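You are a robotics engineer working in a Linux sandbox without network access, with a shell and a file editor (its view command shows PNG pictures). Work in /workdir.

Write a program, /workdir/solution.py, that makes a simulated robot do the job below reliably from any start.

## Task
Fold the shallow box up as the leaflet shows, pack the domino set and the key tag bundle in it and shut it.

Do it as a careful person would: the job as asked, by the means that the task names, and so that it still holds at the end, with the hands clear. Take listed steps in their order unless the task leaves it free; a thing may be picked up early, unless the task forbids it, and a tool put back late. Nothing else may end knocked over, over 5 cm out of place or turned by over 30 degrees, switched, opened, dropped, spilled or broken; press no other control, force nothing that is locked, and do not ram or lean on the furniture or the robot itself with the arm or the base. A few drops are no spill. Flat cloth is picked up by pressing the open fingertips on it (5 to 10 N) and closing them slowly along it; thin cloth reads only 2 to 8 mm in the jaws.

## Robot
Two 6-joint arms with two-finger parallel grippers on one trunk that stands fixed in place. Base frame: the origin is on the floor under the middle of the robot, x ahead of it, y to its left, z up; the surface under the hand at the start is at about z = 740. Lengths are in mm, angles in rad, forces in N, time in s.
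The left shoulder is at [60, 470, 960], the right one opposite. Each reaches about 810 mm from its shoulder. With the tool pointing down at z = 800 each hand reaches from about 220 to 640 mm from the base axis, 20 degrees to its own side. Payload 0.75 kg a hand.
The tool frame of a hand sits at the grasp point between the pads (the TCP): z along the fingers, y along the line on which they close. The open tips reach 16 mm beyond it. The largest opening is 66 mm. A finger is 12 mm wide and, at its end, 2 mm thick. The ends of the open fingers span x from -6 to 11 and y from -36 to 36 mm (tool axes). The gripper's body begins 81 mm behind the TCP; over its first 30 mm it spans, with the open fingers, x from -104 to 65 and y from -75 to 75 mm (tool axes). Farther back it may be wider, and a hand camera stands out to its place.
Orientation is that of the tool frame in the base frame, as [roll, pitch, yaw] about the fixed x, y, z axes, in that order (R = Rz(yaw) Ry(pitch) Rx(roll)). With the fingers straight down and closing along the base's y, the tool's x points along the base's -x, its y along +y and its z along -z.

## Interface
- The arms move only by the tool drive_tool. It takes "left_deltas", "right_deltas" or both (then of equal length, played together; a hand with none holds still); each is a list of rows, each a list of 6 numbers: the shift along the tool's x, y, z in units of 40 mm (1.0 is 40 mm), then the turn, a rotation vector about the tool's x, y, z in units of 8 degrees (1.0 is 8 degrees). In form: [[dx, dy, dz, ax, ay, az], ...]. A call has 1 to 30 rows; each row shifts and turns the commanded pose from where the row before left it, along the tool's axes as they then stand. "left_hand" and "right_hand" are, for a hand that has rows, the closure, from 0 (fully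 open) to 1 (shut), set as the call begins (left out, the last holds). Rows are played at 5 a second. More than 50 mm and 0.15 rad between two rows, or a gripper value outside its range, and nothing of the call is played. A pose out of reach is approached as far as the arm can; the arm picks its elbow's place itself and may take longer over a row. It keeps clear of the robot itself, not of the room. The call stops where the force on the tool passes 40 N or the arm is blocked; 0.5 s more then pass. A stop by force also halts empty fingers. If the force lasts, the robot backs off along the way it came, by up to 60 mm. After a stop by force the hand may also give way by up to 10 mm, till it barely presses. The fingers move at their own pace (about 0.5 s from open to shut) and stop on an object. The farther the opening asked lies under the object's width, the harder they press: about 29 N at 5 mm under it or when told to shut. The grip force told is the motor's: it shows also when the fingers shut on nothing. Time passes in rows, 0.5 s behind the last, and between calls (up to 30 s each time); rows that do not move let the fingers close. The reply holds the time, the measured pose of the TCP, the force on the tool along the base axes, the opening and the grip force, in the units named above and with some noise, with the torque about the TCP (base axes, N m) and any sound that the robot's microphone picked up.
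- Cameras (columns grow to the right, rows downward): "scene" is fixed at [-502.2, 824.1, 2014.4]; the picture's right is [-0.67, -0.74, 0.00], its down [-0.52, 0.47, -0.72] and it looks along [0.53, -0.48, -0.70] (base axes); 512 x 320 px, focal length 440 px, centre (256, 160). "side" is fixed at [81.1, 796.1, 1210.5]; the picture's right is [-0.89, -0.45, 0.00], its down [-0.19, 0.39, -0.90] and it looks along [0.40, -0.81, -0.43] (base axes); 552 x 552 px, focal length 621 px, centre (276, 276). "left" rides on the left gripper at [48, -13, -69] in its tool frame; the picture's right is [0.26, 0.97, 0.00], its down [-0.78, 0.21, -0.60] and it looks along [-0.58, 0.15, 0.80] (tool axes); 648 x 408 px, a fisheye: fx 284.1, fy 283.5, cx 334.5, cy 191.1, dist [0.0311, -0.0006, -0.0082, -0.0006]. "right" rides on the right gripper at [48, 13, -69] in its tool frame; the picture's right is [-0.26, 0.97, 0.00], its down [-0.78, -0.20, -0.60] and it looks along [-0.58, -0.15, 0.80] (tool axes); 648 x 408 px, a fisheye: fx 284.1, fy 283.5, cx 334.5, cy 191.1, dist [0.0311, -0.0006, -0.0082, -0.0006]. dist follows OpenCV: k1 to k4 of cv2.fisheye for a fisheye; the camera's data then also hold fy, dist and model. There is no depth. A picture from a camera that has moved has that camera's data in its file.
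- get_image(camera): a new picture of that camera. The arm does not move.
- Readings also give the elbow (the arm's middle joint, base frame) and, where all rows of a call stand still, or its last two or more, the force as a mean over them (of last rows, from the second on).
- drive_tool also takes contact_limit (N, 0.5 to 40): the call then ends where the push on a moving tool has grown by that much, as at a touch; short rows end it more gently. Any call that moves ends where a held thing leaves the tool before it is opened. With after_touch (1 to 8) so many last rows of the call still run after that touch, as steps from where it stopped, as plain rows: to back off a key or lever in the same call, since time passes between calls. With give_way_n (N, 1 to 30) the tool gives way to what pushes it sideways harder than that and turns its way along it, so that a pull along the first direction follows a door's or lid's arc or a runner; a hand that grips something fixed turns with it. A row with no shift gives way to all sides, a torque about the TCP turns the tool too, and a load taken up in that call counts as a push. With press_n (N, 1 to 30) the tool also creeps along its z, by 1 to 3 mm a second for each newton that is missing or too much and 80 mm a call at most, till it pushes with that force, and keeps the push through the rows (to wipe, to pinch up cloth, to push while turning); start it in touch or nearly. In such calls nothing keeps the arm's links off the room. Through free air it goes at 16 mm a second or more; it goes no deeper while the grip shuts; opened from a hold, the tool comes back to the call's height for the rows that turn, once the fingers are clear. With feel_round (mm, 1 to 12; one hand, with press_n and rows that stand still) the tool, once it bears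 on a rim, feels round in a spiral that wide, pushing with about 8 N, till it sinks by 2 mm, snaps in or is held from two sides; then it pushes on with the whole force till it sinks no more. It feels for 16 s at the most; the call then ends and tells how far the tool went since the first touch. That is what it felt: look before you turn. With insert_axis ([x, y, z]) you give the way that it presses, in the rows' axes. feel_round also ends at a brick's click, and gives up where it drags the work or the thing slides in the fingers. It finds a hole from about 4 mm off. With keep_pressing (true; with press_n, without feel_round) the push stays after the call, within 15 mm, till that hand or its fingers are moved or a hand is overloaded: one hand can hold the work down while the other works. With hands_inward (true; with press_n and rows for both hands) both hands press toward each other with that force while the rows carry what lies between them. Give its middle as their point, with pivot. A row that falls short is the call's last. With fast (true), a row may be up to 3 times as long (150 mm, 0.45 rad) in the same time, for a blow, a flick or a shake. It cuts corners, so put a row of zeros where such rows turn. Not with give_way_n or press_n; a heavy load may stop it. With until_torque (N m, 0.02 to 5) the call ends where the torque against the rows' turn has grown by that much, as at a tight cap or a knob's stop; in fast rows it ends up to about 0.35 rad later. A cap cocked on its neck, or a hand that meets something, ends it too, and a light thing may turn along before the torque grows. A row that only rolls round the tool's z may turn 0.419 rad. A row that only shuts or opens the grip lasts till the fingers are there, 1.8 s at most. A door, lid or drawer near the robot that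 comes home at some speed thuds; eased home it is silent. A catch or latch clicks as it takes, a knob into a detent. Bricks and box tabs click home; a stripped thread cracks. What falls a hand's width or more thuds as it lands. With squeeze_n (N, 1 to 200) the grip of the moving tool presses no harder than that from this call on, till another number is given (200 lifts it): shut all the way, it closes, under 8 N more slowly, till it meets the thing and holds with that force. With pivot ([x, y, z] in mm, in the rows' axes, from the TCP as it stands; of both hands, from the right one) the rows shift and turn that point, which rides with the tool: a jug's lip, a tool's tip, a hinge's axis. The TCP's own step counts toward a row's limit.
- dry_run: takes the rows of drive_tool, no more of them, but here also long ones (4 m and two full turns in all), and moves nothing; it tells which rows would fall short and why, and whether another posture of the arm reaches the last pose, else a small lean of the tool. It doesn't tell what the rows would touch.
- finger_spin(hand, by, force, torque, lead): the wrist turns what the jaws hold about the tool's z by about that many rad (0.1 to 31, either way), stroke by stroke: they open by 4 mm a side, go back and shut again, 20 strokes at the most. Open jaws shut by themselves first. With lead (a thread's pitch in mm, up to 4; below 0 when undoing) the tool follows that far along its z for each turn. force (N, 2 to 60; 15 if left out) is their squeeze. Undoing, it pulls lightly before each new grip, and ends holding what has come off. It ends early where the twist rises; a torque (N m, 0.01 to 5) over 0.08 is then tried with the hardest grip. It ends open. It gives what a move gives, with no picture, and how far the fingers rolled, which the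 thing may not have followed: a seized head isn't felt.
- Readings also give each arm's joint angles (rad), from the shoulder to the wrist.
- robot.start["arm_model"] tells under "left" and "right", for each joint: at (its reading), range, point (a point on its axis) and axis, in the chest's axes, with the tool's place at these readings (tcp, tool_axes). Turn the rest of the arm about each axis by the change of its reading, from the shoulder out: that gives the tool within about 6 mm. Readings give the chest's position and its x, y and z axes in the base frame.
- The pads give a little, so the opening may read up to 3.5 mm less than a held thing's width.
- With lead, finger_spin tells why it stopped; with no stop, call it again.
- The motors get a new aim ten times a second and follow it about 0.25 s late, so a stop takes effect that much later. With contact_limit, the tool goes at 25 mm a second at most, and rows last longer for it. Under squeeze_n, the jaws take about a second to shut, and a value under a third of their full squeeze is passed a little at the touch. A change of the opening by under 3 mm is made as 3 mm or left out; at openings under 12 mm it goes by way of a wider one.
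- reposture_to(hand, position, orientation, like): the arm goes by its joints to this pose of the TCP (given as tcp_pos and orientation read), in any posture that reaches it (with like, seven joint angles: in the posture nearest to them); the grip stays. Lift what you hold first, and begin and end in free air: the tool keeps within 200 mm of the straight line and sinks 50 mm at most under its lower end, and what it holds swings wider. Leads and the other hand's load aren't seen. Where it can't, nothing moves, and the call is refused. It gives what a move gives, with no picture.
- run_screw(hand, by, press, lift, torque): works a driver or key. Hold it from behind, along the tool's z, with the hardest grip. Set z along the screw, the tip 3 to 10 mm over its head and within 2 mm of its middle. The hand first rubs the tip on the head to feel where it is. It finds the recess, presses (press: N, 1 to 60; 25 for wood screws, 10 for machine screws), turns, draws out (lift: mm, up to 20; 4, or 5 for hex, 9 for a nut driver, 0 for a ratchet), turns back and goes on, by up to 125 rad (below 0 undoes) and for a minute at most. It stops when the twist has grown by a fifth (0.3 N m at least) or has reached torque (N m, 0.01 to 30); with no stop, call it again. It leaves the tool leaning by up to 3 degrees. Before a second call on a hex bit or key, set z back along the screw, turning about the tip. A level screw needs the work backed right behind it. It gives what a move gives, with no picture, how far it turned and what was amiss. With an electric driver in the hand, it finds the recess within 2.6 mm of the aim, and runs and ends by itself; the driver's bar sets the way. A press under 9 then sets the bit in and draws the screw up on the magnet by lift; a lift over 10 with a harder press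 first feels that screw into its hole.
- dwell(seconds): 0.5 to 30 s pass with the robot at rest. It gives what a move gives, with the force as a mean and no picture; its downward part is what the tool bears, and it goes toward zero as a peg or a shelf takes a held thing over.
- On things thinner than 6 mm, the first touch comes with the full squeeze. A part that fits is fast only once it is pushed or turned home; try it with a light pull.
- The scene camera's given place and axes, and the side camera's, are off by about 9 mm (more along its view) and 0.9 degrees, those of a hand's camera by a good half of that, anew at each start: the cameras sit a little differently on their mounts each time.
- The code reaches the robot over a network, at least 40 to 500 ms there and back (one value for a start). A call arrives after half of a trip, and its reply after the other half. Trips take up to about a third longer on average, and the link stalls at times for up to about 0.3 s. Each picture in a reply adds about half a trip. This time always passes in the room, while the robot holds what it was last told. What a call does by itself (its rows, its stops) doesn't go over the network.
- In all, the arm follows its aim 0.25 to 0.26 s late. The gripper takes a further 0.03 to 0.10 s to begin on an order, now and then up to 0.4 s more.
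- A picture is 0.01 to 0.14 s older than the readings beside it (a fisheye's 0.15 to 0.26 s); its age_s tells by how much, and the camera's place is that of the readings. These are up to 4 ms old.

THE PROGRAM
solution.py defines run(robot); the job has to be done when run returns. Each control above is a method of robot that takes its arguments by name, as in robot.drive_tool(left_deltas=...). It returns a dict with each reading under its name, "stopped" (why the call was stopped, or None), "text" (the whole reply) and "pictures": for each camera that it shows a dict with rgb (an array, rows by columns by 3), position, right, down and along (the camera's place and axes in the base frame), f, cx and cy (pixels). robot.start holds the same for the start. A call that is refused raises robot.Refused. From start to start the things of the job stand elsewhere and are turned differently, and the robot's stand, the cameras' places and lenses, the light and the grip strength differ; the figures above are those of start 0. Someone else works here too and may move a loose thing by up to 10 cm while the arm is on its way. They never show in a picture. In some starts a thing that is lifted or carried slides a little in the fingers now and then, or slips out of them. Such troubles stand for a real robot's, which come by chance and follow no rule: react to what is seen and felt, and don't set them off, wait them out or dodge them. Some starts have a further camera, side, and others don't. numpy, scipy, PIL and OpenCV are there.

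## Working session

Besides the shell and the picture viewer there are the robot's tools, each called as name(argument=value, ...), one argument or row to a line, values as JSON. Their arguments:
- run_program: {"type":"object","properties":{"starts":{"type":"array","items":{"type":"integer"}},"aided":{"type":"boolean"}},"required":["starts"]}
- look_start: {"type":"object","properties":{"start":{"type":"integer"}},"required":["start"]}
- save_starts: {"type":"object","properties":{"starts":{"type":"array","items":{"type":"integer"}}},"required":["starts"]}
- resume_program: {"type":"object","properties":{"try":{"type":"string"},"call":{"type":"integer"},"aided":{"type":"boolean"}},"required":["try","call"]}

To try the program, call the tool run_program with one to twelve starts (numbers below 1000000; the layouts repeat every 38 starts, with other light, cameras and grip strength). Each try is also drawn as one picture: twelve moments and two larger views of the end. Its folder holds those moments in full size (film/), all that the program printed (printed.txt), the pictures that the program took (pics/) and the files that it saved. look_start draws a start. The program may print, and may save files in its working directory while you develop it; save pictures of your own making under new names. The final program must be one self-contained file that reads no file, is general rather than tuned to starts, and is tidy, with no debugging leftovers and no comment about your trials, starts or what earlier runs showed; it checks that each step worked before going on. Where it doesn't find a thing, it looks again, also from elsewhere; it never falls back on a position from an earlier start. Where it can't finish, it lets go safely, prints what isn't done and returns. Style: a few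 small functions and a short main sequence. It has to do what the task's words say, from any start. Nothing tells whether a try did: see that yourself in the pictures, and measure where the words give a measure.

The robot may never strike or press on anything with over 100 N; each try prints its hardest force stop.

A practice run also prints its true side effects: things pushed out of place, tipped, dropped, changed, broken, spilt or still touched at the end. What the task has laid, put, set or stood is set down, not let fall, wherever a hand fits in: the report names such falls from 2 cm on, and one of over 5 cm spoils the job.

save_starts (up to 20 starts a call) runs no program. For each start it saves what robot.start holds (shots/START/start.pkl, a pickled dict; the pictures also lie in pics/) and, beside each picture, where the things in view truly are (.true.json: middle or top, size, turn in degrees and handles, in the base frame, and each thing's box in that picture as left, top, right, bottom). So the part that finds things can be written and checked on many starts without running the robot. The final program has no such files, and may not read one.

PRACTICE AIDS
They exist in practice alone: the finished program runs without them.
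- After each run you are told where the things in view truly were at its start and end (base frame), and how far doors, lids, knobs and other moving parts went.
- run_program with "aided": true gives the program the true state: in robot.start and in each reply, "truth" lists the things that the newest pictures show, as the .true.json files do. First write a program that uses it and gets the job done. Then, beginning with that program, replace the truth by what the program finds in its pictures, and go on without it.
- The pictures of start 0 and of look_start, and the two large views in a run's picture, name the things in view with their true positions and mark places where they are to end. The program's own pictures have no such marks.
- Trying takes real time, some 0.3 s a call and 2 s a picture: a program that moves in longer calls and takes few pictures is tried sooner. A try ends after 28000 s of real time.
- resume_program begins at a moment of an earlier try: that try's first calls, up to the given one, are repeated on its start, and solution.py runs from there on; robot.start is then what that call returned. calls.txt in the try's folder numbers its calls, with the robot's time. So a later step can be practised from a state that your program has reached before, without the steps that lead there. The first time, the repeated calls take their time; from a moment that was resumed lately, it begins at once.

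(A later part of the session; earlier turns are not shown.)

```bash
cd /workdir; ls; wc -l src/*.py; cat src/core.py
```

```text
dev
pics
runs
shots
solution.py
src
src_061
src_066
src_068
src_070
src_077
src_082
src_086
src_098
src_102
src_106
src_106b
start0
tools
v
  322 src/core.py
   91 src/dev.py
    3 src/exp.py
  141 src/look.py
  295 src/main.py
  354 src/skills.py
  276 src/vision.py
 1482 total
"""Fold a mailer box up from its flat blank, pack two things in it and shut it.

Lengths are in mm, angles in degrees (joints in rad), forces in N. The box's frame has u across it, v towards
the lid and z up from the table. All is planned with the lid on the robot's left; where it lies on the right,
the world is mirrored and the hands swap roles.
"""
from collections import namedtuple
from contextlib import suppress
from itertools import product

import cv2
import numpy as np
from scipy.spatial.transform import Rotation

TABLE = 740.0
U, V, Z = np.eye(3)


class Failed(Exception):
    """A step did not work."""


def check(condition, trouble):
    if not condition:
        raise Failed(trouble)


# ---------------------------------------------------------------- geometry

def vec(*values):
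    return np.array(values, float)


def turn(axis, degrees=1.0):
    return cv2.Rodrigues(np.radians(degrees) * np.asarray(axis, float))[0]


def rotvec(R):
    return Rotation.from_matrix(R).as_rotvec()


def unit(v):
    return v / np.maximum(np.linalg.norm(v, axis=-1, keepdims=True), 1e-9)


def tool(yaw=0, tilt=0, towards=0):
    """Fingers down, closing along v turned by yaw, then tilted to point towards a heading."""
    return turn(turn(Z, towards) @ -V, tilt) @ turn(Z, yaw) @ np.diag([-1.0, 1.0, -1.0])


def tip(y=0.0):
    """A fingertip in tool axes, y from the middle of the jaws."""
    return vec(2.5, y, 16)


def finger(R, direction, width):
    """Of a hand's two fingertips, the one that lies towards a direction."""
    return tip(np.sign(R[:, 1] @ direction) * width / 2)


# The point `at` of the tool goes to p with orientation R and pushes with F. None keeps the last R or at.
Way = namedtuple('Way', 'p R at F')


class Frame:
    """A place on the table, or on a floor that lies on it."""

    def __init__(self, x=0.0, y=0.0, yaw=0.0, floor=0.0):
        self.pose, self.height = vec(x, y, yaw), TABLE + floor

    @classmethod
    def through(cls, point, place, yaw):
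        """The frame with a yaw that has one of its points at a place."""
        return cls(*(place - turn(Z, yaw) @ point)[:2], yaw)

    @property
    def axes(self):
        return turn(Z, self.pose[2])

    def world(self, p):
        return np.asarray(p, float) @ self.axes.T + [*self.pose[:2], self.height]

    def local(self, p):
        return (p - vec(*self.pose[:2], self.height)) @ self.axes

    def way(self, p, R=None, at=None, F=(0, 0, 0)):
        return Way(self.world(p), None if R is None else self.axes @ R, at, self.axes @ F)


# ---------------------------------------------------------------- arms

UPPER_ARM, FOREARM, HAND, ELBOW_BEND = 305.9, 300.0, 199.8, 0.1974
LOWEST, HIGHEST = vec(-3.05, -1.81, 0.035, -3.05, -1.83, -3.05), vec(3.05, 1.22, 3.1, 3.05, 2.19, 3.05)
STIFFNESS = vec(46, 300, 280, 25, 200, 15) * 1000      # N mm per rad
FRICTION = vec(2.6, 12.8, 6.5, 3.5, 3.8, 2) / 1000     # rad that a joint trails its command
FLANGE = np.array([[0, 0, 1.0], [0, 1, 0], [-1, 0, 0]])
OPEN = 66


def spin(axis, rad):
    return cv2.Rodrigues(rad * axis)[0]


class Arm:
    """One arm. It plans in true joint angles and makes up for their offsets, sag, friction and give."""

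    def __init__(self, rig, side):
        self.rig, self.side = rig, side
        self.name = 'left' if side * rig.mirror[1] > 0 else 'right'
        self.shoulder = vec(60, 470 * side, 960)
        self.errors = np.zeros(15)      # joint offsets, the camera's shift and turn on its mount, the shoulder's shift
        start, M = rig.robot.start, rig.mirror
        R = Rotation.from_euler('xyz', start[self.name + '_orientation']).as_matrix()
        camera = start['pictures'][self.name]
        self.mount = (M * ((np.array(camera['position']) - start[self.name + '_tcp_pos']) @ R),
                      M[:, None] * (R.T @ np.array([camera['right'], camera['down'], camera['along']]).T))
        self.at = tip()
        self.resync()
        self.sent = self.holding(self.aim)

    def chain(self, q):
        """The tool's position and orientation, and a point on each joint's axis with its direction."""
        s, R = -self.side, spin(Z, -self.side * q[0])
        elbow = self.shoulder + R @ spin(V, q[1] + ELBOW_BEND) @ Z * UPPER_ARM
        fore = R @ spin(V, q[1] + q[2] - np.pi / 2) @ spin(U, s * q[3])
        wrist, hand = elbow + fore[:, 0] * FOREARM, fore @ spin(V, q[4]) @ spin(U, s * q[5])
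        axes = [s * Z, R[:, 1], R[:, 1], s * fore[:, 0], fore[:, 1], s * hand[:, 0]]
        points = [self.shoulder, self.shoulder, elbow, wrist, wrist, wrist]
        return wrist + hand[:, 0] * HAND, hand @ FLANGE, np.array(points), np.array(axes)

    def solve(self, p, R):
        """The joint angles for a tool pose, or None."""
        s, w = -self.side, p - R[:, 2] * HAND - self.shoulder - self.errors[12:]
        d = np.linalg.norm(w)
        if not 150 < d < UPPER_ARM + FOREARM - 2:
            return None
        q0 = s * np.arctan2(w[1], w[0])
        q1 = np.arccos(w[2] / d) - np.arccos((UPPER_ARM ** 2 + d * d - FOREARM ** 2) / (2 * UPPER_ARM * d)) - ELBOW_BEND
        q2 = np.arccos((d * d - UPPER_ARM ** 2 - FOREARM ** 2) / (2 * UPPER_ARM * FOREARM)) + ELBOW_BEND
        M = (spin(Z, s * q0) @ spin(V, q1 + q2 - np.pi / 2)).T @ R @ FLANGE.T
        q = vec(q0, q1, q2, s * np.arctan2(M[1, 0], -M[2, 0]), np.arccos(np.clip(M[0, 0], -1, 1)),
                s * np.arctan2(M[0, 1], M[0, 2]))
        return q if np.all((LOWEST < q - self.offsets) & (q - self.offsets < HIGHEST)) else None

    def sag(self, q):
        """What the command must exceed the joint angles by to carry the arm's weight."""
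        _, R, points, axes = self.chain(q)
        masses = [(0.75, points[3] + R[:, 2] * 90), (0.7, points[2:4].mean(0)), (0.8, points[1:3].mean(0))]
        shoulder, elbow = (sum(m * np.cross(p - points[j], Z) @ axes[j] for m, p in masses[:4 - j]) for j in (1, 2))
        return vec(0, 31.4 * shoulder, 21.6 * elbow, 0, 0, 0) / 1e6

    @property
    def other(self):
        return self.rig.arms[self.side < 0]

    @property
    def offsets(self):
        return np.radians(self.errors[:6])

    @property
    def joints(self):
        return np.delete(self.rig.reading[self.name + '_joint angles'], 2)

    @property
    def width(self):
        return self.rig.reading[self.name + '_width']

    @property
    def force(self):
        return self.rig.mirror * self.rig.reading[self.name + '_force']

    @property
    def torque(self):
        return 1000 * self.rig.axial * self.rig.reading[self.name + '_ft_torque']

    def target(self, at=None):
        return self.goal[0] + self.goal[1] @ (self.at if at is None else at)

    def where(self, at=None):
        p, R = self.chain(self.joints + self.offsets)[:2]
        return p + R @ (self.at if at is None else at) + self.errors[12:]

    def camera(self, joints):
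        p, R = self.chain(joints + self.offsets)[:2]
        return p + R @ (self.mount[0] + self.errors[6:9]) + self.errors[12:], R @ turn(self.errors[9:12]) @ self.mount[1]

    def resync(self, q=None):
        """Plan on from the joint angles q, else from where the arm stands."""
        self.aim = self.joints + self.offsets if q is None else q
        p, R = self.chain(self.aim)[:2]
        self.goal, self.push, self.slack = (p + self.errors[12:], R), np.zeros(3), np.zeros(6)

    def holding(self, q):
        """The commanded pose that keeps the arm at the joint angles q."""
        return self.chain(q - self.offsets + self.sag(q))[:2]

    def reaches(self, way):
        p = way.p - way.R @ way.at
        return all(self.solve(p + margin * unit(p - self.shoulder), way.R) is not None for margin in (0, 12))

    def jump(self, way):
        """Go through free air by the joints."""
        q, M = self.solve(way.p - way.R @ way.at, way.R), self.rig.mirror
        check(q is not None, f'the {self.name} hand cannot reach {way.p.round()}')
        p, R = self.holding(q)
        angles = Rotation.from_matrix(M[:, None] * R * M).as_euler('xyz')
        stop = self.rig.call('reposture_to', hand=self.name, position=(M * p).tolist(), orientation=angles.tolist(),
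                             like=np.insert(q - self.offsets, 2, 0).tolist())
        check(not stop, stop)
        self.at, self.sent = way.at, (p, R)
        self.resync(q)

    def command(self, point, R, push):
        """The pose to send so that the tool's point comes there and pushes that hard."""
        q = self.solve(point - R @ self.at, R)
        check(q is not None and abs(q - self.aim).max() < 0.8, f'the {self.name} hand cannot reach {point.round()}')
        _, _, points, axes = self.chain(q)
        aim = q + np.cross(axes, point - points) @ push / STIFFNESS
        self.slack, self.aim = np.clip(self.slack + (aim - self.aim) / 0.002, -1, 1), aim
        return self.chain(aim - self.offsets + self.sag(q) + self.slack * FRICTION)[:2]

    def go(self, *ways, grip=None, squeeze=None, step=30, swing=6, hold=0):
        """Go straight from way to way, by at most step mm and swing degrees a row, then rest for hold rows."""
        poses = []
        for way in ways:
            (p, R), self.at = self.goal, self.at if way.at is None else way.at
            start, twist = p + R @ self.at, np.zeros(3) if way.R is None else rotvec(R.T @ way.R)
            n = int(max(np.linalg.norm(way.p - start) / step, np.degrees(np.linalg.norm(twist)) / swing) * 0.999) + 1
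            poses += [self.command(start + f * (way.p - start), R @ spin(twist, f), self.push + f * (way.F - self.push))
                      for f in np.arange(1, n + 1) / n]
            R = R @ spin(twist, 1)
            self.goal, self.push = (way.p - R @ self.at, R), way.F
        options = {} if grip is None else {self.name + '_hand': float(np.clip(1 - grip / OPEN, 0, 1))}
        if squeeze:
            options['squeeze_n'] = squeeze
        poses = poses or [self.sent]
        self.play(poses + poses[-1:] * hold, options)

    def play(self, poses, options):
        """Send poses as rows. Card that slips off the fingers stops a call; then both arms take up their aims again."""
        while poses:
            rows, done, M, A, other = [], [], self.rig.mirror, self.rig.axial, self.other.sent
            for (p0, R0), (p1, R1) in zip([self.sent] + poses, poses):
                shift, twist = (p1 - p0) @ R0, rotvec(R0.T @ R1)
                n = int(max(np.linalg.norm(shift) / 48, np.linalg.norm(twist) / 0.145)) + 1
                if len(rows) + n > 30:
                    break
                rows += [[*M * (shift @ spin(twist, i / n)) / 40 / n, *A * np.degrees(twist) / 8 / n] for i in range(n)]
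                done.append(len(rows))
            stop = self.rig.call('drive_tool', **{self.name + '_deltas': np.array(rows).tolist()}, **options)
            if not stop:
                self.sent, poses = poses[len(done) - 1], poses[len(done):]
                continue
            check('left the tool' in stop, stop)
            poses = poses[min(np.searchsorted(done, int(stop.split()[3])), len(done) - 1):]
            self.other.play([other], {})

    def bear(self, F):
        """Push with F from where the fingertip has come to rest, so that no error of place adds to the force."""
        self.go(Way(self.where(), None, None, F), hold=1)

    def press(self, way, force):
        """Feel down for the card at a way's point and bear on it."""
        self.go(way._replace(p=way.p + 10 * Z))
        for height in range(4, -13, -2):
            self.go(way._replace(p=way.p + height * Z))
            if self.force[2] > 12 or self.where()[2] > self.target()[2] + 5:
                return self.bear(-force * Z)
        raise Failed('the card is not where it was expected')

    def lower(self, way, distance):
        """Feel down the last stretch to a way's point. Tells how far over it the hand comes to rest."""
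        for above in range(distance, -1, -4):
            self.go(way._replace(p=way.p + above * Z))
            if self.force[2] > 9 and self.where()[2] > self.target()[2] + 2.5:
                break
        return self.where()[2] - way.p[2]

    def rise(self, height):
        """Ease off and go straight up to a height over the table."""
        p = self.target()
        if p[2] < TABLE + height - 1 or self.push.any():
            self.go(*(Way(vec(*p[:2], z), None, None, np.zeros(3)) for z in (p[2], max(p[2], TABLE + height))))

    def hover(self, way, grip, height=90):
        """Go over a way's point through free air, and set the jaws there."""
        self.rise(min(height, 110))
        self.jump(Way(vec(*way.p[:2], TABLE + height), way.R, way.at, np.zeros(3)))
        self.go(grip=grip, squeeze=200)


class Rig:
    """The robot, seen as it is or in a mirror. One arm works at the box's front and one at its back."""

    def __init__(self, robot):
        self.robot, self.reading, self.clicks = robot, robot.start, 0
        self.edge, self.views = 380, []      # x of the table's front edge, and the pictures that map the table
        self.things = {}                     # where the things to be packed were last seen
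        self.face(1)

    def face(self, sign):
        self.mirror, self.axial = vec(1, sign, 1), vec(sign, 1, sign)
        self.front, self.back = self.arms = Arm(self, -1), Arm(self, 1)

    def over_table(self, points):
        """Which points lie over the part of the table that is worked on."""
        return (points[..., 0] > self.edge + 4) & (points[..., 0] < 610) & (abs(points[..., 1]) < 480)

    def call(self, control, **arguments):
        try:
            self.reading = getattr(self.robot, control)(**arguments)
        except self.robot.Refused as refusal:
            return f'refused: {refusal}'
        self.clicks += sum(line.count('click') for line in self.reading['text'].split('\n') if line.startswith('heard'))
        for arm in self.arms if self.reading['stopped'] else ():
            arm.sent = arm.holding(arm.joints + arm.offsets)
        return self.reading['stopped']

    def wait(self, seconds):
        self.call('dwell', seconds=seconds)
```

```bash
cd /workdir; cat src/skills.py
```

```text
# ---------------------------------------------------------------- working the card

class Hinge:
    """A crease as a hand works it: a point on it, the way its flap points when flat, and the flap's length."""

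    def __init__(self, u, v, outward, length, z=CARD / 2):
        self.origin, self.outward, self.length, self.axis = vec(u, v, z), outward, length, np.cross(outward, Z)

    def turn(self, angle):
        return turn(self.axis, angle)

    def along(self, angle):
        return self.turn(angle) @ self.outward

    def point(self, r, angle, outside=0.0):
        return self.origin + r * self.along(angle) + outside * self.along(angle - 90)

    def angle(self, p):
        """How far the flap is folded if p lies on its outer face."""
        across, up = (p - self.origin) @ -self.outward, p[2] - self.origin[2]
        return 180 - np.degrees(np.arctan2(up, across) - np.arcsin(1.5 / max(np.hypot(up, across), 2)))


CREASES = {'inner': Hinge(0, -138.4, -V, 47.1), 'flap': Hinge(0, 284.6, V, 40.4),
           **{('side', s): Hinge(76.5 * s, -58, s * U, 49.8) for s in (1, -1)},
           **{('wing', s): Hinge(72 * s, 235, s * U, 41.3) for s in (1, -1)}}


def corner_towards(R, direction):
    """The end of the shut fingertips' edge that lies towards a direction."""
    return vec(8 if R[:, 0] @ direction > 0 else -5, 0, 16)


def pin(arm, box, force=21):
    """Pin the base or the lid to the table with shut fingers, the hand leaning out of the other one's way."""
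    u, v, towards = (0, 64, -90) if arm is arm.rig.back else (-15, 155, 80)
    way = box.way((u, v, CARD), tool(0, 40, towards), tip())
    if arm.push[2] > 1 - force or np.linalg.norm(arm.where() - way.p) > 12:
        rest(arm.other)
        arm.hover(way, grip=0)
        arm.press(way, force)


def prise(arm, box, hinge, yaw, most):
    """Break a flat crease: one fingertip pins the card behind it, the other takes the flap's edge and tips it up.

    Both tips hold by friction alone, and the outer one only if it reaches right down to the table. The hand
    leans over in stages, up to `most` degrees. Tells how far it got, and whether the flap stayed on the finger."""
    length, inward, anchor = hinge.length, -hinge.outward, hinge.point(-10, 0, -1.5)
    width, lean, p = length + 16, -5.0, anchor.copy()

    def way(F):
        return box.way(p, hinge.turn(lean) @ tool(yaw), finger(tool(yaw), inward, width + 2), F)

    def bear(push=0, weight=22, **jaws):
        arm.go(way(push * inward - (weight + 2) * Z), swing=2, **jaws)
        p[2] -= np.clip(weight - arm.force[2], -10, 5) / 10
        trace(f'{arm.width - length:.1f}/{arm.force[2]:.0f}' if jaws else f'{arm.torque @ box.axes @ hinge.axis / -arm.force[2]:.0f}')

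    def rock(step):
        """Lean until the weight is on the inner tip or, leaning back, on the outer one."""
        nonlocal lean
        while -7 < lean < 1 and np.sign(step) * arm.torque @ box.axes @ hinge.axis > -12 * arm.force[2]:
            lean += step
            bear()
    arm.hover(way(0 * Z), grip=width)
    arm.press(way(0 * Z), 20)
    p = box.local(arm.target())
    rock(0.35)
    p[:2], width = anchor[:2], length + 9
    bear(grip=length - 4, squeeze=10, hold=6)
    width = arm.width
    bear(grip=width + 1, hold=3)
    rock(-0.3)
    bear(4, 23, grip=width - 4, squeeze=10, hold=5)
    width, p[:2] = arm.width, box.local(arm.where(finger(tool(yaw), inward, arm.width + 2)))[:2]
    trace(f'b{(hinge.origin - p) @ hinge.outward:.1f} |')
    for lean, squeeze, weight in ((3, 9, 25), (9, 10, 26), (14, 10, 27), (19, 10, 27), (24, 10, 27), (30, 9, 26),
                                  (38, 8, 24), (45, 7, 22)):
        before = arm.width
        bear(4, weight, grip=length - 3.5, squeeze=squeeze)
        held = lean < 5 or arm.width > before - 3.3
        at_crease = arm.width < length + (lean - 36) / 10
        if not held or at_crease or lean >= most:
            break
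    arm.rig.wait(3)
    dbg(f'prise {lean}', arm)
    reached, lean, p = lean, min(lean, 24), box.local(arm.where())
    arm.go(Way(arm.where(), None, None, -15 * Z), grip=width + 3, hold=2)
    arm.go(way(-8 * Z), squeeze=200, hold=1)
    if reached > 30 and not held:      # the inner tip may be stuck in the crease: lever it out against the flap
        width = 20
        arm.go(way(-6 * Z), grip=width, hold=2)
        while lean > -16 and arm.reaches(way(0 * Z)):
            lean -= 2
            bear(0, 13)
    arm.rise(80)
    return reached, held


def sweep(arm, box, hinge, end):
    """Lift a broken flap by its edge with shut fingers, push it over to an angle and hold it there to set."""
    length, (yaw, tilt, stiffness) = hinge.length, (0, 0, 1) if end > 140 else (90, 20, 0.5)
    at, hard = corner_towards(tool(yaw), -hinge.outward), end > 160      # the ears make a side hard to press down

    def way(angle, down=0):
        R = hinge.turn(-tilt * np.clip((150 - angle) / 60, 0, 1)) @ tool(yaw)
        torque, depth = (22 + angle) * stiffness, np.interp(angle, (0, 30, 110, 140), (8, 11, 9, 8 if hard else 10))
        if angle < 100 - tilt:
            pull = torque / length * hinge.along(angle + 90) - 3 * np.cos(np.radians(angle)) * hinge.along(angle)
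            return box.way(hinge.point(length, angle, 1.5) + depth * hinge.turn(10) @ R[:, 2], R, at, pull)
        pull = torque / (length - depth) * hinge.along(angle + 90)
        return box.way(hinge.point(length - depth, angle, 1.5), R, at, pull + down * hinge.along(255))
    first = box.local(way(18).p)
    first[2] = max(first[2], 6)
    start = first + 8 * hinge.outward
    arm.hover(way(18)._replace(p=box.world(start)), grip=0)
    arm.go(box.way(start + 12 * Z))
    angles = np.linspace(24, min(end, 150), (min(end, 150) - 18) // 6)
    arm.go(box.way(start), box.way(first), *map(way, angles), step=8, hold=1)
    for down in range(4, 25, 4) if hard else [0]:
        arm.go(way(end, down), step=5, hold=1)
        trace(f'{hinge.angle(box.local(arm.where())):.0f}/{arm.force[2]:.0f}')
        if hinge.angle(box.local(arm.where())) > end - 5 or arm.force[2] > 27:
            break
    arm.rig.wait(10)
    reached = hinge.angle(box.local(arm.where())) > end - 12
    dbg('swept', arm)
    arm.go(*(box.way(hinge.point(length - 6, angle, 1.5), F=(angle - 90) / 20 * hinge.along(angle + 90))
             for angle in np.linspace(end - 10, 95, 5)),
           box.way(hinge.point(length - 6, min(76, end * 0.5), 3)),
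           box.way(hinge.point(length + 45, min(84, end * 0.55), 8)))
    return reached


def twist_ear(arm, box, s):
    """Pinch a front ear and twist it well past square, keeping its side upright."""
    def way(angle, side=91, height=21):
        lean, twist = turn(V, s * (90 - side)), turn(Z, -s * angle)
        p = vec(76.5 * s, -78.2, 1.5) + lean @ (twist @ (-36 * V) + height * Z)
        return box.way(p, lean @ twist @ tool(90 * s), tip())
    start = max(-25, box.angles['front ear', s])
    arm.hover(way(start, 94), grip=58)
    arm.go(way(start, 94))
    arm.go(grip=0, hold=2)
    dbg('ear', arm)
    check(1 < arm.width < 6, 'the ear is not between the fingers')
    arm.go(*map(way, np.linspace(start, 152, 24)), swing=8, hold=1)
    arm.rig.wait(8)
    dbg('twisted', arm)
    arm.go(*map(way, np.linspace(152, 90, 9)), swing=8)
    arm.go(way(90), way(90), way(90, height=80), grip=22)


FRONT = Hinge(0, -81.6, -V, 49.9)


def on_inner_wall(r, wall, top, inner):
    """A point on the inner wall's outer face; its angle and that of the wall's top count from the front wall."""
    return FRONT.point(49.9, wall) + 6.9 * FRONT.along(wall + top) + FRONT.point(r, wall + inner, 1.5) - FRONT.origin


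def lift_front(arm, box, width):
    """Raise the front wall by the inner wall's edge, the jaws opening on the way."""
    def way(wall, width=0):
        inner = min(15 + 0.67 * wall, 42)
        tilt, depth = np.interp(wall + inner, (15, 88, 132), (-30, -25, 0)), np.interp(wall, (0, 30, 90), (6, 12, 16))
        R = FRONT.turn(tilt) @ tool()
        at_edge = on_inner_wall(47.1, wall, inner / 2, inner) + depth * FRONT.along(tilt - 63) + 2 * FRONT.along(tilt)
        on_face = on_inner_wall(47.1 - depth, wall, inner / 2, inner) + 2 * FRONT.along(wall + inner - 90)
        pull = (0.5 + wall / 60) * FRONT.along(wall + 90) - 2 * np.cos(np.radians(wall)) * FRONT.along(wall)
        blend = np.clip((wall + inner - tilt - 117) / 10, 0, 1)
        return box.way(at_edge + blend * (on_face - at_edge), R, finger(R, V, width), pull)
    start = box.local(way(0).p) - 8 * V
    arm.hover(way(0)._replace(p=box.world(start)), grip=0)
    arm.go(box.way(start + 10 * Z))
    arm.go(box.way(start), way(0), step=5)
    arm.go(*map(way, range(3, 61, 3)))
    arm.go(*(way(wall, width) for wall in range(63, 91, 3)), grip=width)


def roll_top(arm, box):
    """Roll the wall's top over the ears, pressing close to its crease so that this is the one that gives."""
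    width = 26
    lift_front(arm, box, width)
    dbg('wall up', arm)
    inner, outer = (finger(tool(), side, width) for side in (V, -V))
    arm.go(*(box.way(on_inner_wall(32, 90, 16, angle), FRONT.turn(1.25 * (45 - angle)) @ tool(), inner,
                     4 * FRONT.along(angle + 180)) for angle in (50, 55, 60, 65)), hold=1)
    for top, angle, tilt, F in ((20, 65, -33, (0, 5, -13)), (45, 90, -22, (0, 5, -13)), (70, 115, -10, (0, 3, -12)),
                                (92, 132, 0, (0, 1, -11))):
        arm.go(box.way(on_inner_wall(10, 90, top, angle), FRONT.turn(tilt) @ tool(), outer, F), step=3, swing=4, hold=1)
    arm.rig.wait(8)
    dbg('rolled', arm)
    arm.go(box.way(on_inner_wall(11, 90, 60, 95)), box.way((0, -85, 110)), step=12)


def tuck_inner_wall(arm, box):
    """Stand the front wall up with one finger, fold the inner wall down with the other and pinch them together."""
    def way(p, tilt, width, F=(0, 0, 0)):
        return box.way(p, FRONT.turn(tilt) @ tool(), finger(tool(), -V, width), F)
    start = FRONT.point(40, 40, 5)
    arm.hover(way(start - 55 * V, -40, OPEN), grip=OPEN)
    arm.go(way(start, -40, OPEN))
    arm.go(*(way(FRONT.point(40, wall, 1.5), -40, OPEN, max(0, wall - 50) / 10 * FRONT.along(wall + 90))
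             for wall in range(45, 91, 9)), hold=1)
    for width, tilt, z, down in ((55, -40, 41, 0), (45, -32, 41, 0), (42, -14, 37, 2), (38, 0, 32, 2), (33, 0, 20, 4),
                                 (33, 0, 9, 3), (25, 0, 9, 1), (17, 0, 9, 1)):
        arm.go(way((0, -83.1, z), tilt, width, (0, 1, -down)), grip=width, swing=4, step=5, hold=1)
    dbg('deep', arm)
    arm.go(way((0, -78.5, 11.5), 0, 0), grip=0, hold=3)      # the inner wall rises as it comes upright
    dbg('pinched', arm)
    check(arm.width < 12, 'the inner wall does not fold down')
    for width, squeeze in ((0, 12), (10.5, 200), (0, 6)):      # the tabs find their slots as the pinch eases
        room = np.clip(box.local(arm.where())[2] - 7.5, 0, 1.5)
        arm.go(Way(arm.where() - room * Z, None, None, -6 * Z), grip=width, squeeze=squeeze, hold=5)
        if arm.rig.clicks:
            break
    arm.bear(0 * Z)
    arm.go(grip=24, squeeze=200, hold=1)
    arm.go(way((0, -78.5, 11), 0, 0), grip=40)
    arm.rise(100)


def press_top(arm, box):
    """Press the front wall's top until the tabs are home in their slots."""
    p = vec(0, -74, 53)
    arm.hover(box.way(p, tool(90), tip()), grip=0)
    arm.go(box.way(p + 8 * Z), box.way(p), step=8)
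    for force in (6, 13, 20):
        arm.go(box.way(p - force / 8 * Z, F=-force * Z), hold=2)
    dbg('pressed', arm)
    arm.rise(100)


def clamp_front(arm, box):
    """Hold the box by its front wall."""
    p = vec(0, -78, 26)
    arm.hover(box.way(p, tool(), tip()), grip=36)
    arm.go(box.way(p))
    arm.go(grip=0, hold=3)
    dbg('clamp', arm)
    check(4 < arm.width < 14, 'the front wall is not between the fingers')
    arm.go(box.way(p, F=-10 * Z))


def unclamp(arm, box):
    arm.go(box.way((0, -78, 28)), grip=30, hold=2)
    arm.rise(90)


def push_ear(arm, box, s):
    """Push a back ear round by its top edge, well past square."""
    hinge, R, at = vec(76.5 * s, 78.2, 49), tool(90, 18, -55), vec(2.5, 0, 2)

    def way(angle, force=0):
        along, ahead = turn(Z, s * angle) @ V, turn(Z, s * (angle + 90)) @ V
        return box.way(hinge + 36 * along - 10 * ahead, R, at, force * ahead)
    arm.hover(way(-66), grip=0, height=110)
    arm.go(way(-66))
    arm.go(*(way(angle, np.clip((angle + 50) / 25, 0, 2)) for angle in range(-56, 165, 10)), way(166, 3), hold=1)
    arm.rig.wait(9)
    dbg('pushed', arm)
    arm.go(*(way(angle, (angle - 90) / 35) for angle in range(150, 80, -15)), way(85))
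    arm.rise(120)


# ---------------------------------------------------------------- the lid

BACK = Hinge(0, 81.6, V, 202)      # the back wall and the lid, taken as one flap
LID = Hinge(0, 81.6, V, 152.8, z=51.7)      # the lid on the upright back wall, shut at 180 degrees


def break_back(arm, box):
    """Lift the lid by its flap far enough for it to stay off the table."""
    def way(angle, lead=0, r=18):
        flap = angle + 66 + lead
        return box.way(BACK.point(203, angle) + r * BACK.along(flap), BACK.turn(flap - 90) @ tool(), tip())
    arm.hover(way(0, r=90), grip=36)
    arm.go(way(0))
    arm.go(grip=0, hold=2)
    check(1 < arm.width < 6, 'the flap is not between the fingers')
    arm.go(*(way(angle, angle / 8) for angle in range(4, 49, 4)))
    arm.rig.wait(6)
    dbg('lifted', arm)
    arm.go(*(way(angle, angle / 8) for angle in (40, 33, 27, 20, 14)))
    arm.go(way(14, 2), way(14, 2), way(14, 2, 70), grip=30)


def swing_lid(rig, box):
    """Raise the back wall and swing the lid most of the way over, while the front hand keeps the box from sliding."""
    R = BACK.turn(-42) @ tool(90)
    at = corner_towards(R, -V)

    def rising(angle):
        depth, blend = np.interp(angle, (7, 50, 70), (20, 22, 35)), np.clip((angle - 60) / 10, 0, 1)
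        at_edge, on_face = BACK.point(202, angle) + depth * BACK.along(-116), BACK.point(202 - depth, angle, 1.5)
        pull = 0.7 * BACK.along(angle + 90) - np.cos(np.radians(angle)) * BACK.along(angle)
        return box.way(at_edge + blend * (on_face - at_edge), R, at, pull)

    def falling(angle):
        r = 117 - 1.3 * max(0, angle - 25)
        return box.way(LID.point(r, 90 + angle, 1.5), R, at, 82 / r * LID.along(200 + 0.6 * angle))
    start = box.local(rising(12).p) + 35 * V
    rig.back.go(box.way(box.local(rig.back.where()) + vec(0, 40, 10)), box.way(start + vec(0, 15, 60), R, at),
                box.way(start), grip=0, swing=8)
    rig.back.go(*map(rising, range(12, 61, 3)))
    dbg('60', rig.back)
    unclamp(rig.front, box)
    rig.front.go(box.way((0, -135, 80), tool(0, 48, 90)))
    rig.front.go(box.way((0, -110, 30)), box.way((0, -86, 30)), grip=0)
    rig.back.go(*map(rising, range(63, 91, 3)))
    rig.back.go(*map(falling, range(5, 66, 5)))
    dbg('65', rig.back, rig.front)
    check(rig.back.where()[2] - rig.back.target()[2] < 15, 'a wing has caught on a side')
    rig.front.go(box.way((0, -145, 40)), box.way((0, -150, 110)))


def tuck_flap(rig, box):
    """Cup the lid's front corner between the jaws, bend the flap in behind the front wall and lower the lid."""
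    front, back, width = rig.front, rig.back, 58
    upper, lower = (finger(tool(), side, width) for side in (V, -V))

    def cup(gap, flap, outside=0, inward=0):
        p = LID.point(152.8, 180 - gap) + 24 * LID.along(180 - gap + flap) + (1.5 + outside) * LID.along(90 - gap + flap)
        tilt = np.degrees(np.arcsin((LID.point(0, 180 - gap, 1.5) - p) @ LID.along(90 - gap) / width)) - gap
        return box.way(p + inward * V, LID.turn(tilt) @ tool(), lower, -0.4 * Z)
    first = cup(20, 64, outside=8)
    front.go(first._replace(p=first.p + 35 * Z, F=np.zeros(3)), first, grip=width)
    dbg('cup', front, back)
    back.go(box.way(box.local(back.where()) + vec(0, 10, 20)), *map(box.way, ((0, 105, 70), (0, 100, 32), (0, 85, 32))))
    back.go(box.way((0, 84, 32), F=-1.8 * V))
    inward = 5
    front.go(cup(20, 75, inward=1), cup(19, 92, inward=3), cup(18, 106, inward=inward), step=3, hold=1)
    for _ in range(6):
        short = box.local(back.where())[1] - 83.1 + box.local(cup(18, 106).p)[1] - box.local(front.where())[1]
        dbg(f'push {short:.1f}', front, back)
        if short < 1.2:
            break
        inward += 1.5 * short
        front.go(cup(18, 106, inward=inward), step=3, hold=1)
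    front.go(cup(14, 106, inward=inward), cup(11, 105, inward=inward), step=3, hold=1)
    dbg('in', front, back)
    back.go(box.way((0, 84, 32), F=-0.5 * V))
    front.go(box.way(LID.point(124, 170, 1.5), None, upper, -0.5 * Z), step=4)
    dbg('free', front, back)
    for force in (1, 2, 3, 4, 5.5, 7, 9):
        front.go(box.way(LID.point(124, 180, 1.5), F=-force * Z), step=4, hold=1)
        dbg(f'press {force}', front)
        if box.local(front.where())[2] < 52.5:
            break
    rig.wait(8)
    back.go(box.way((0, 95, 35)), box.way((0, 200, 150)))
    front.go(box.way(LID.point(124, 180, 8)), box.way((0, -60, 120)))
```

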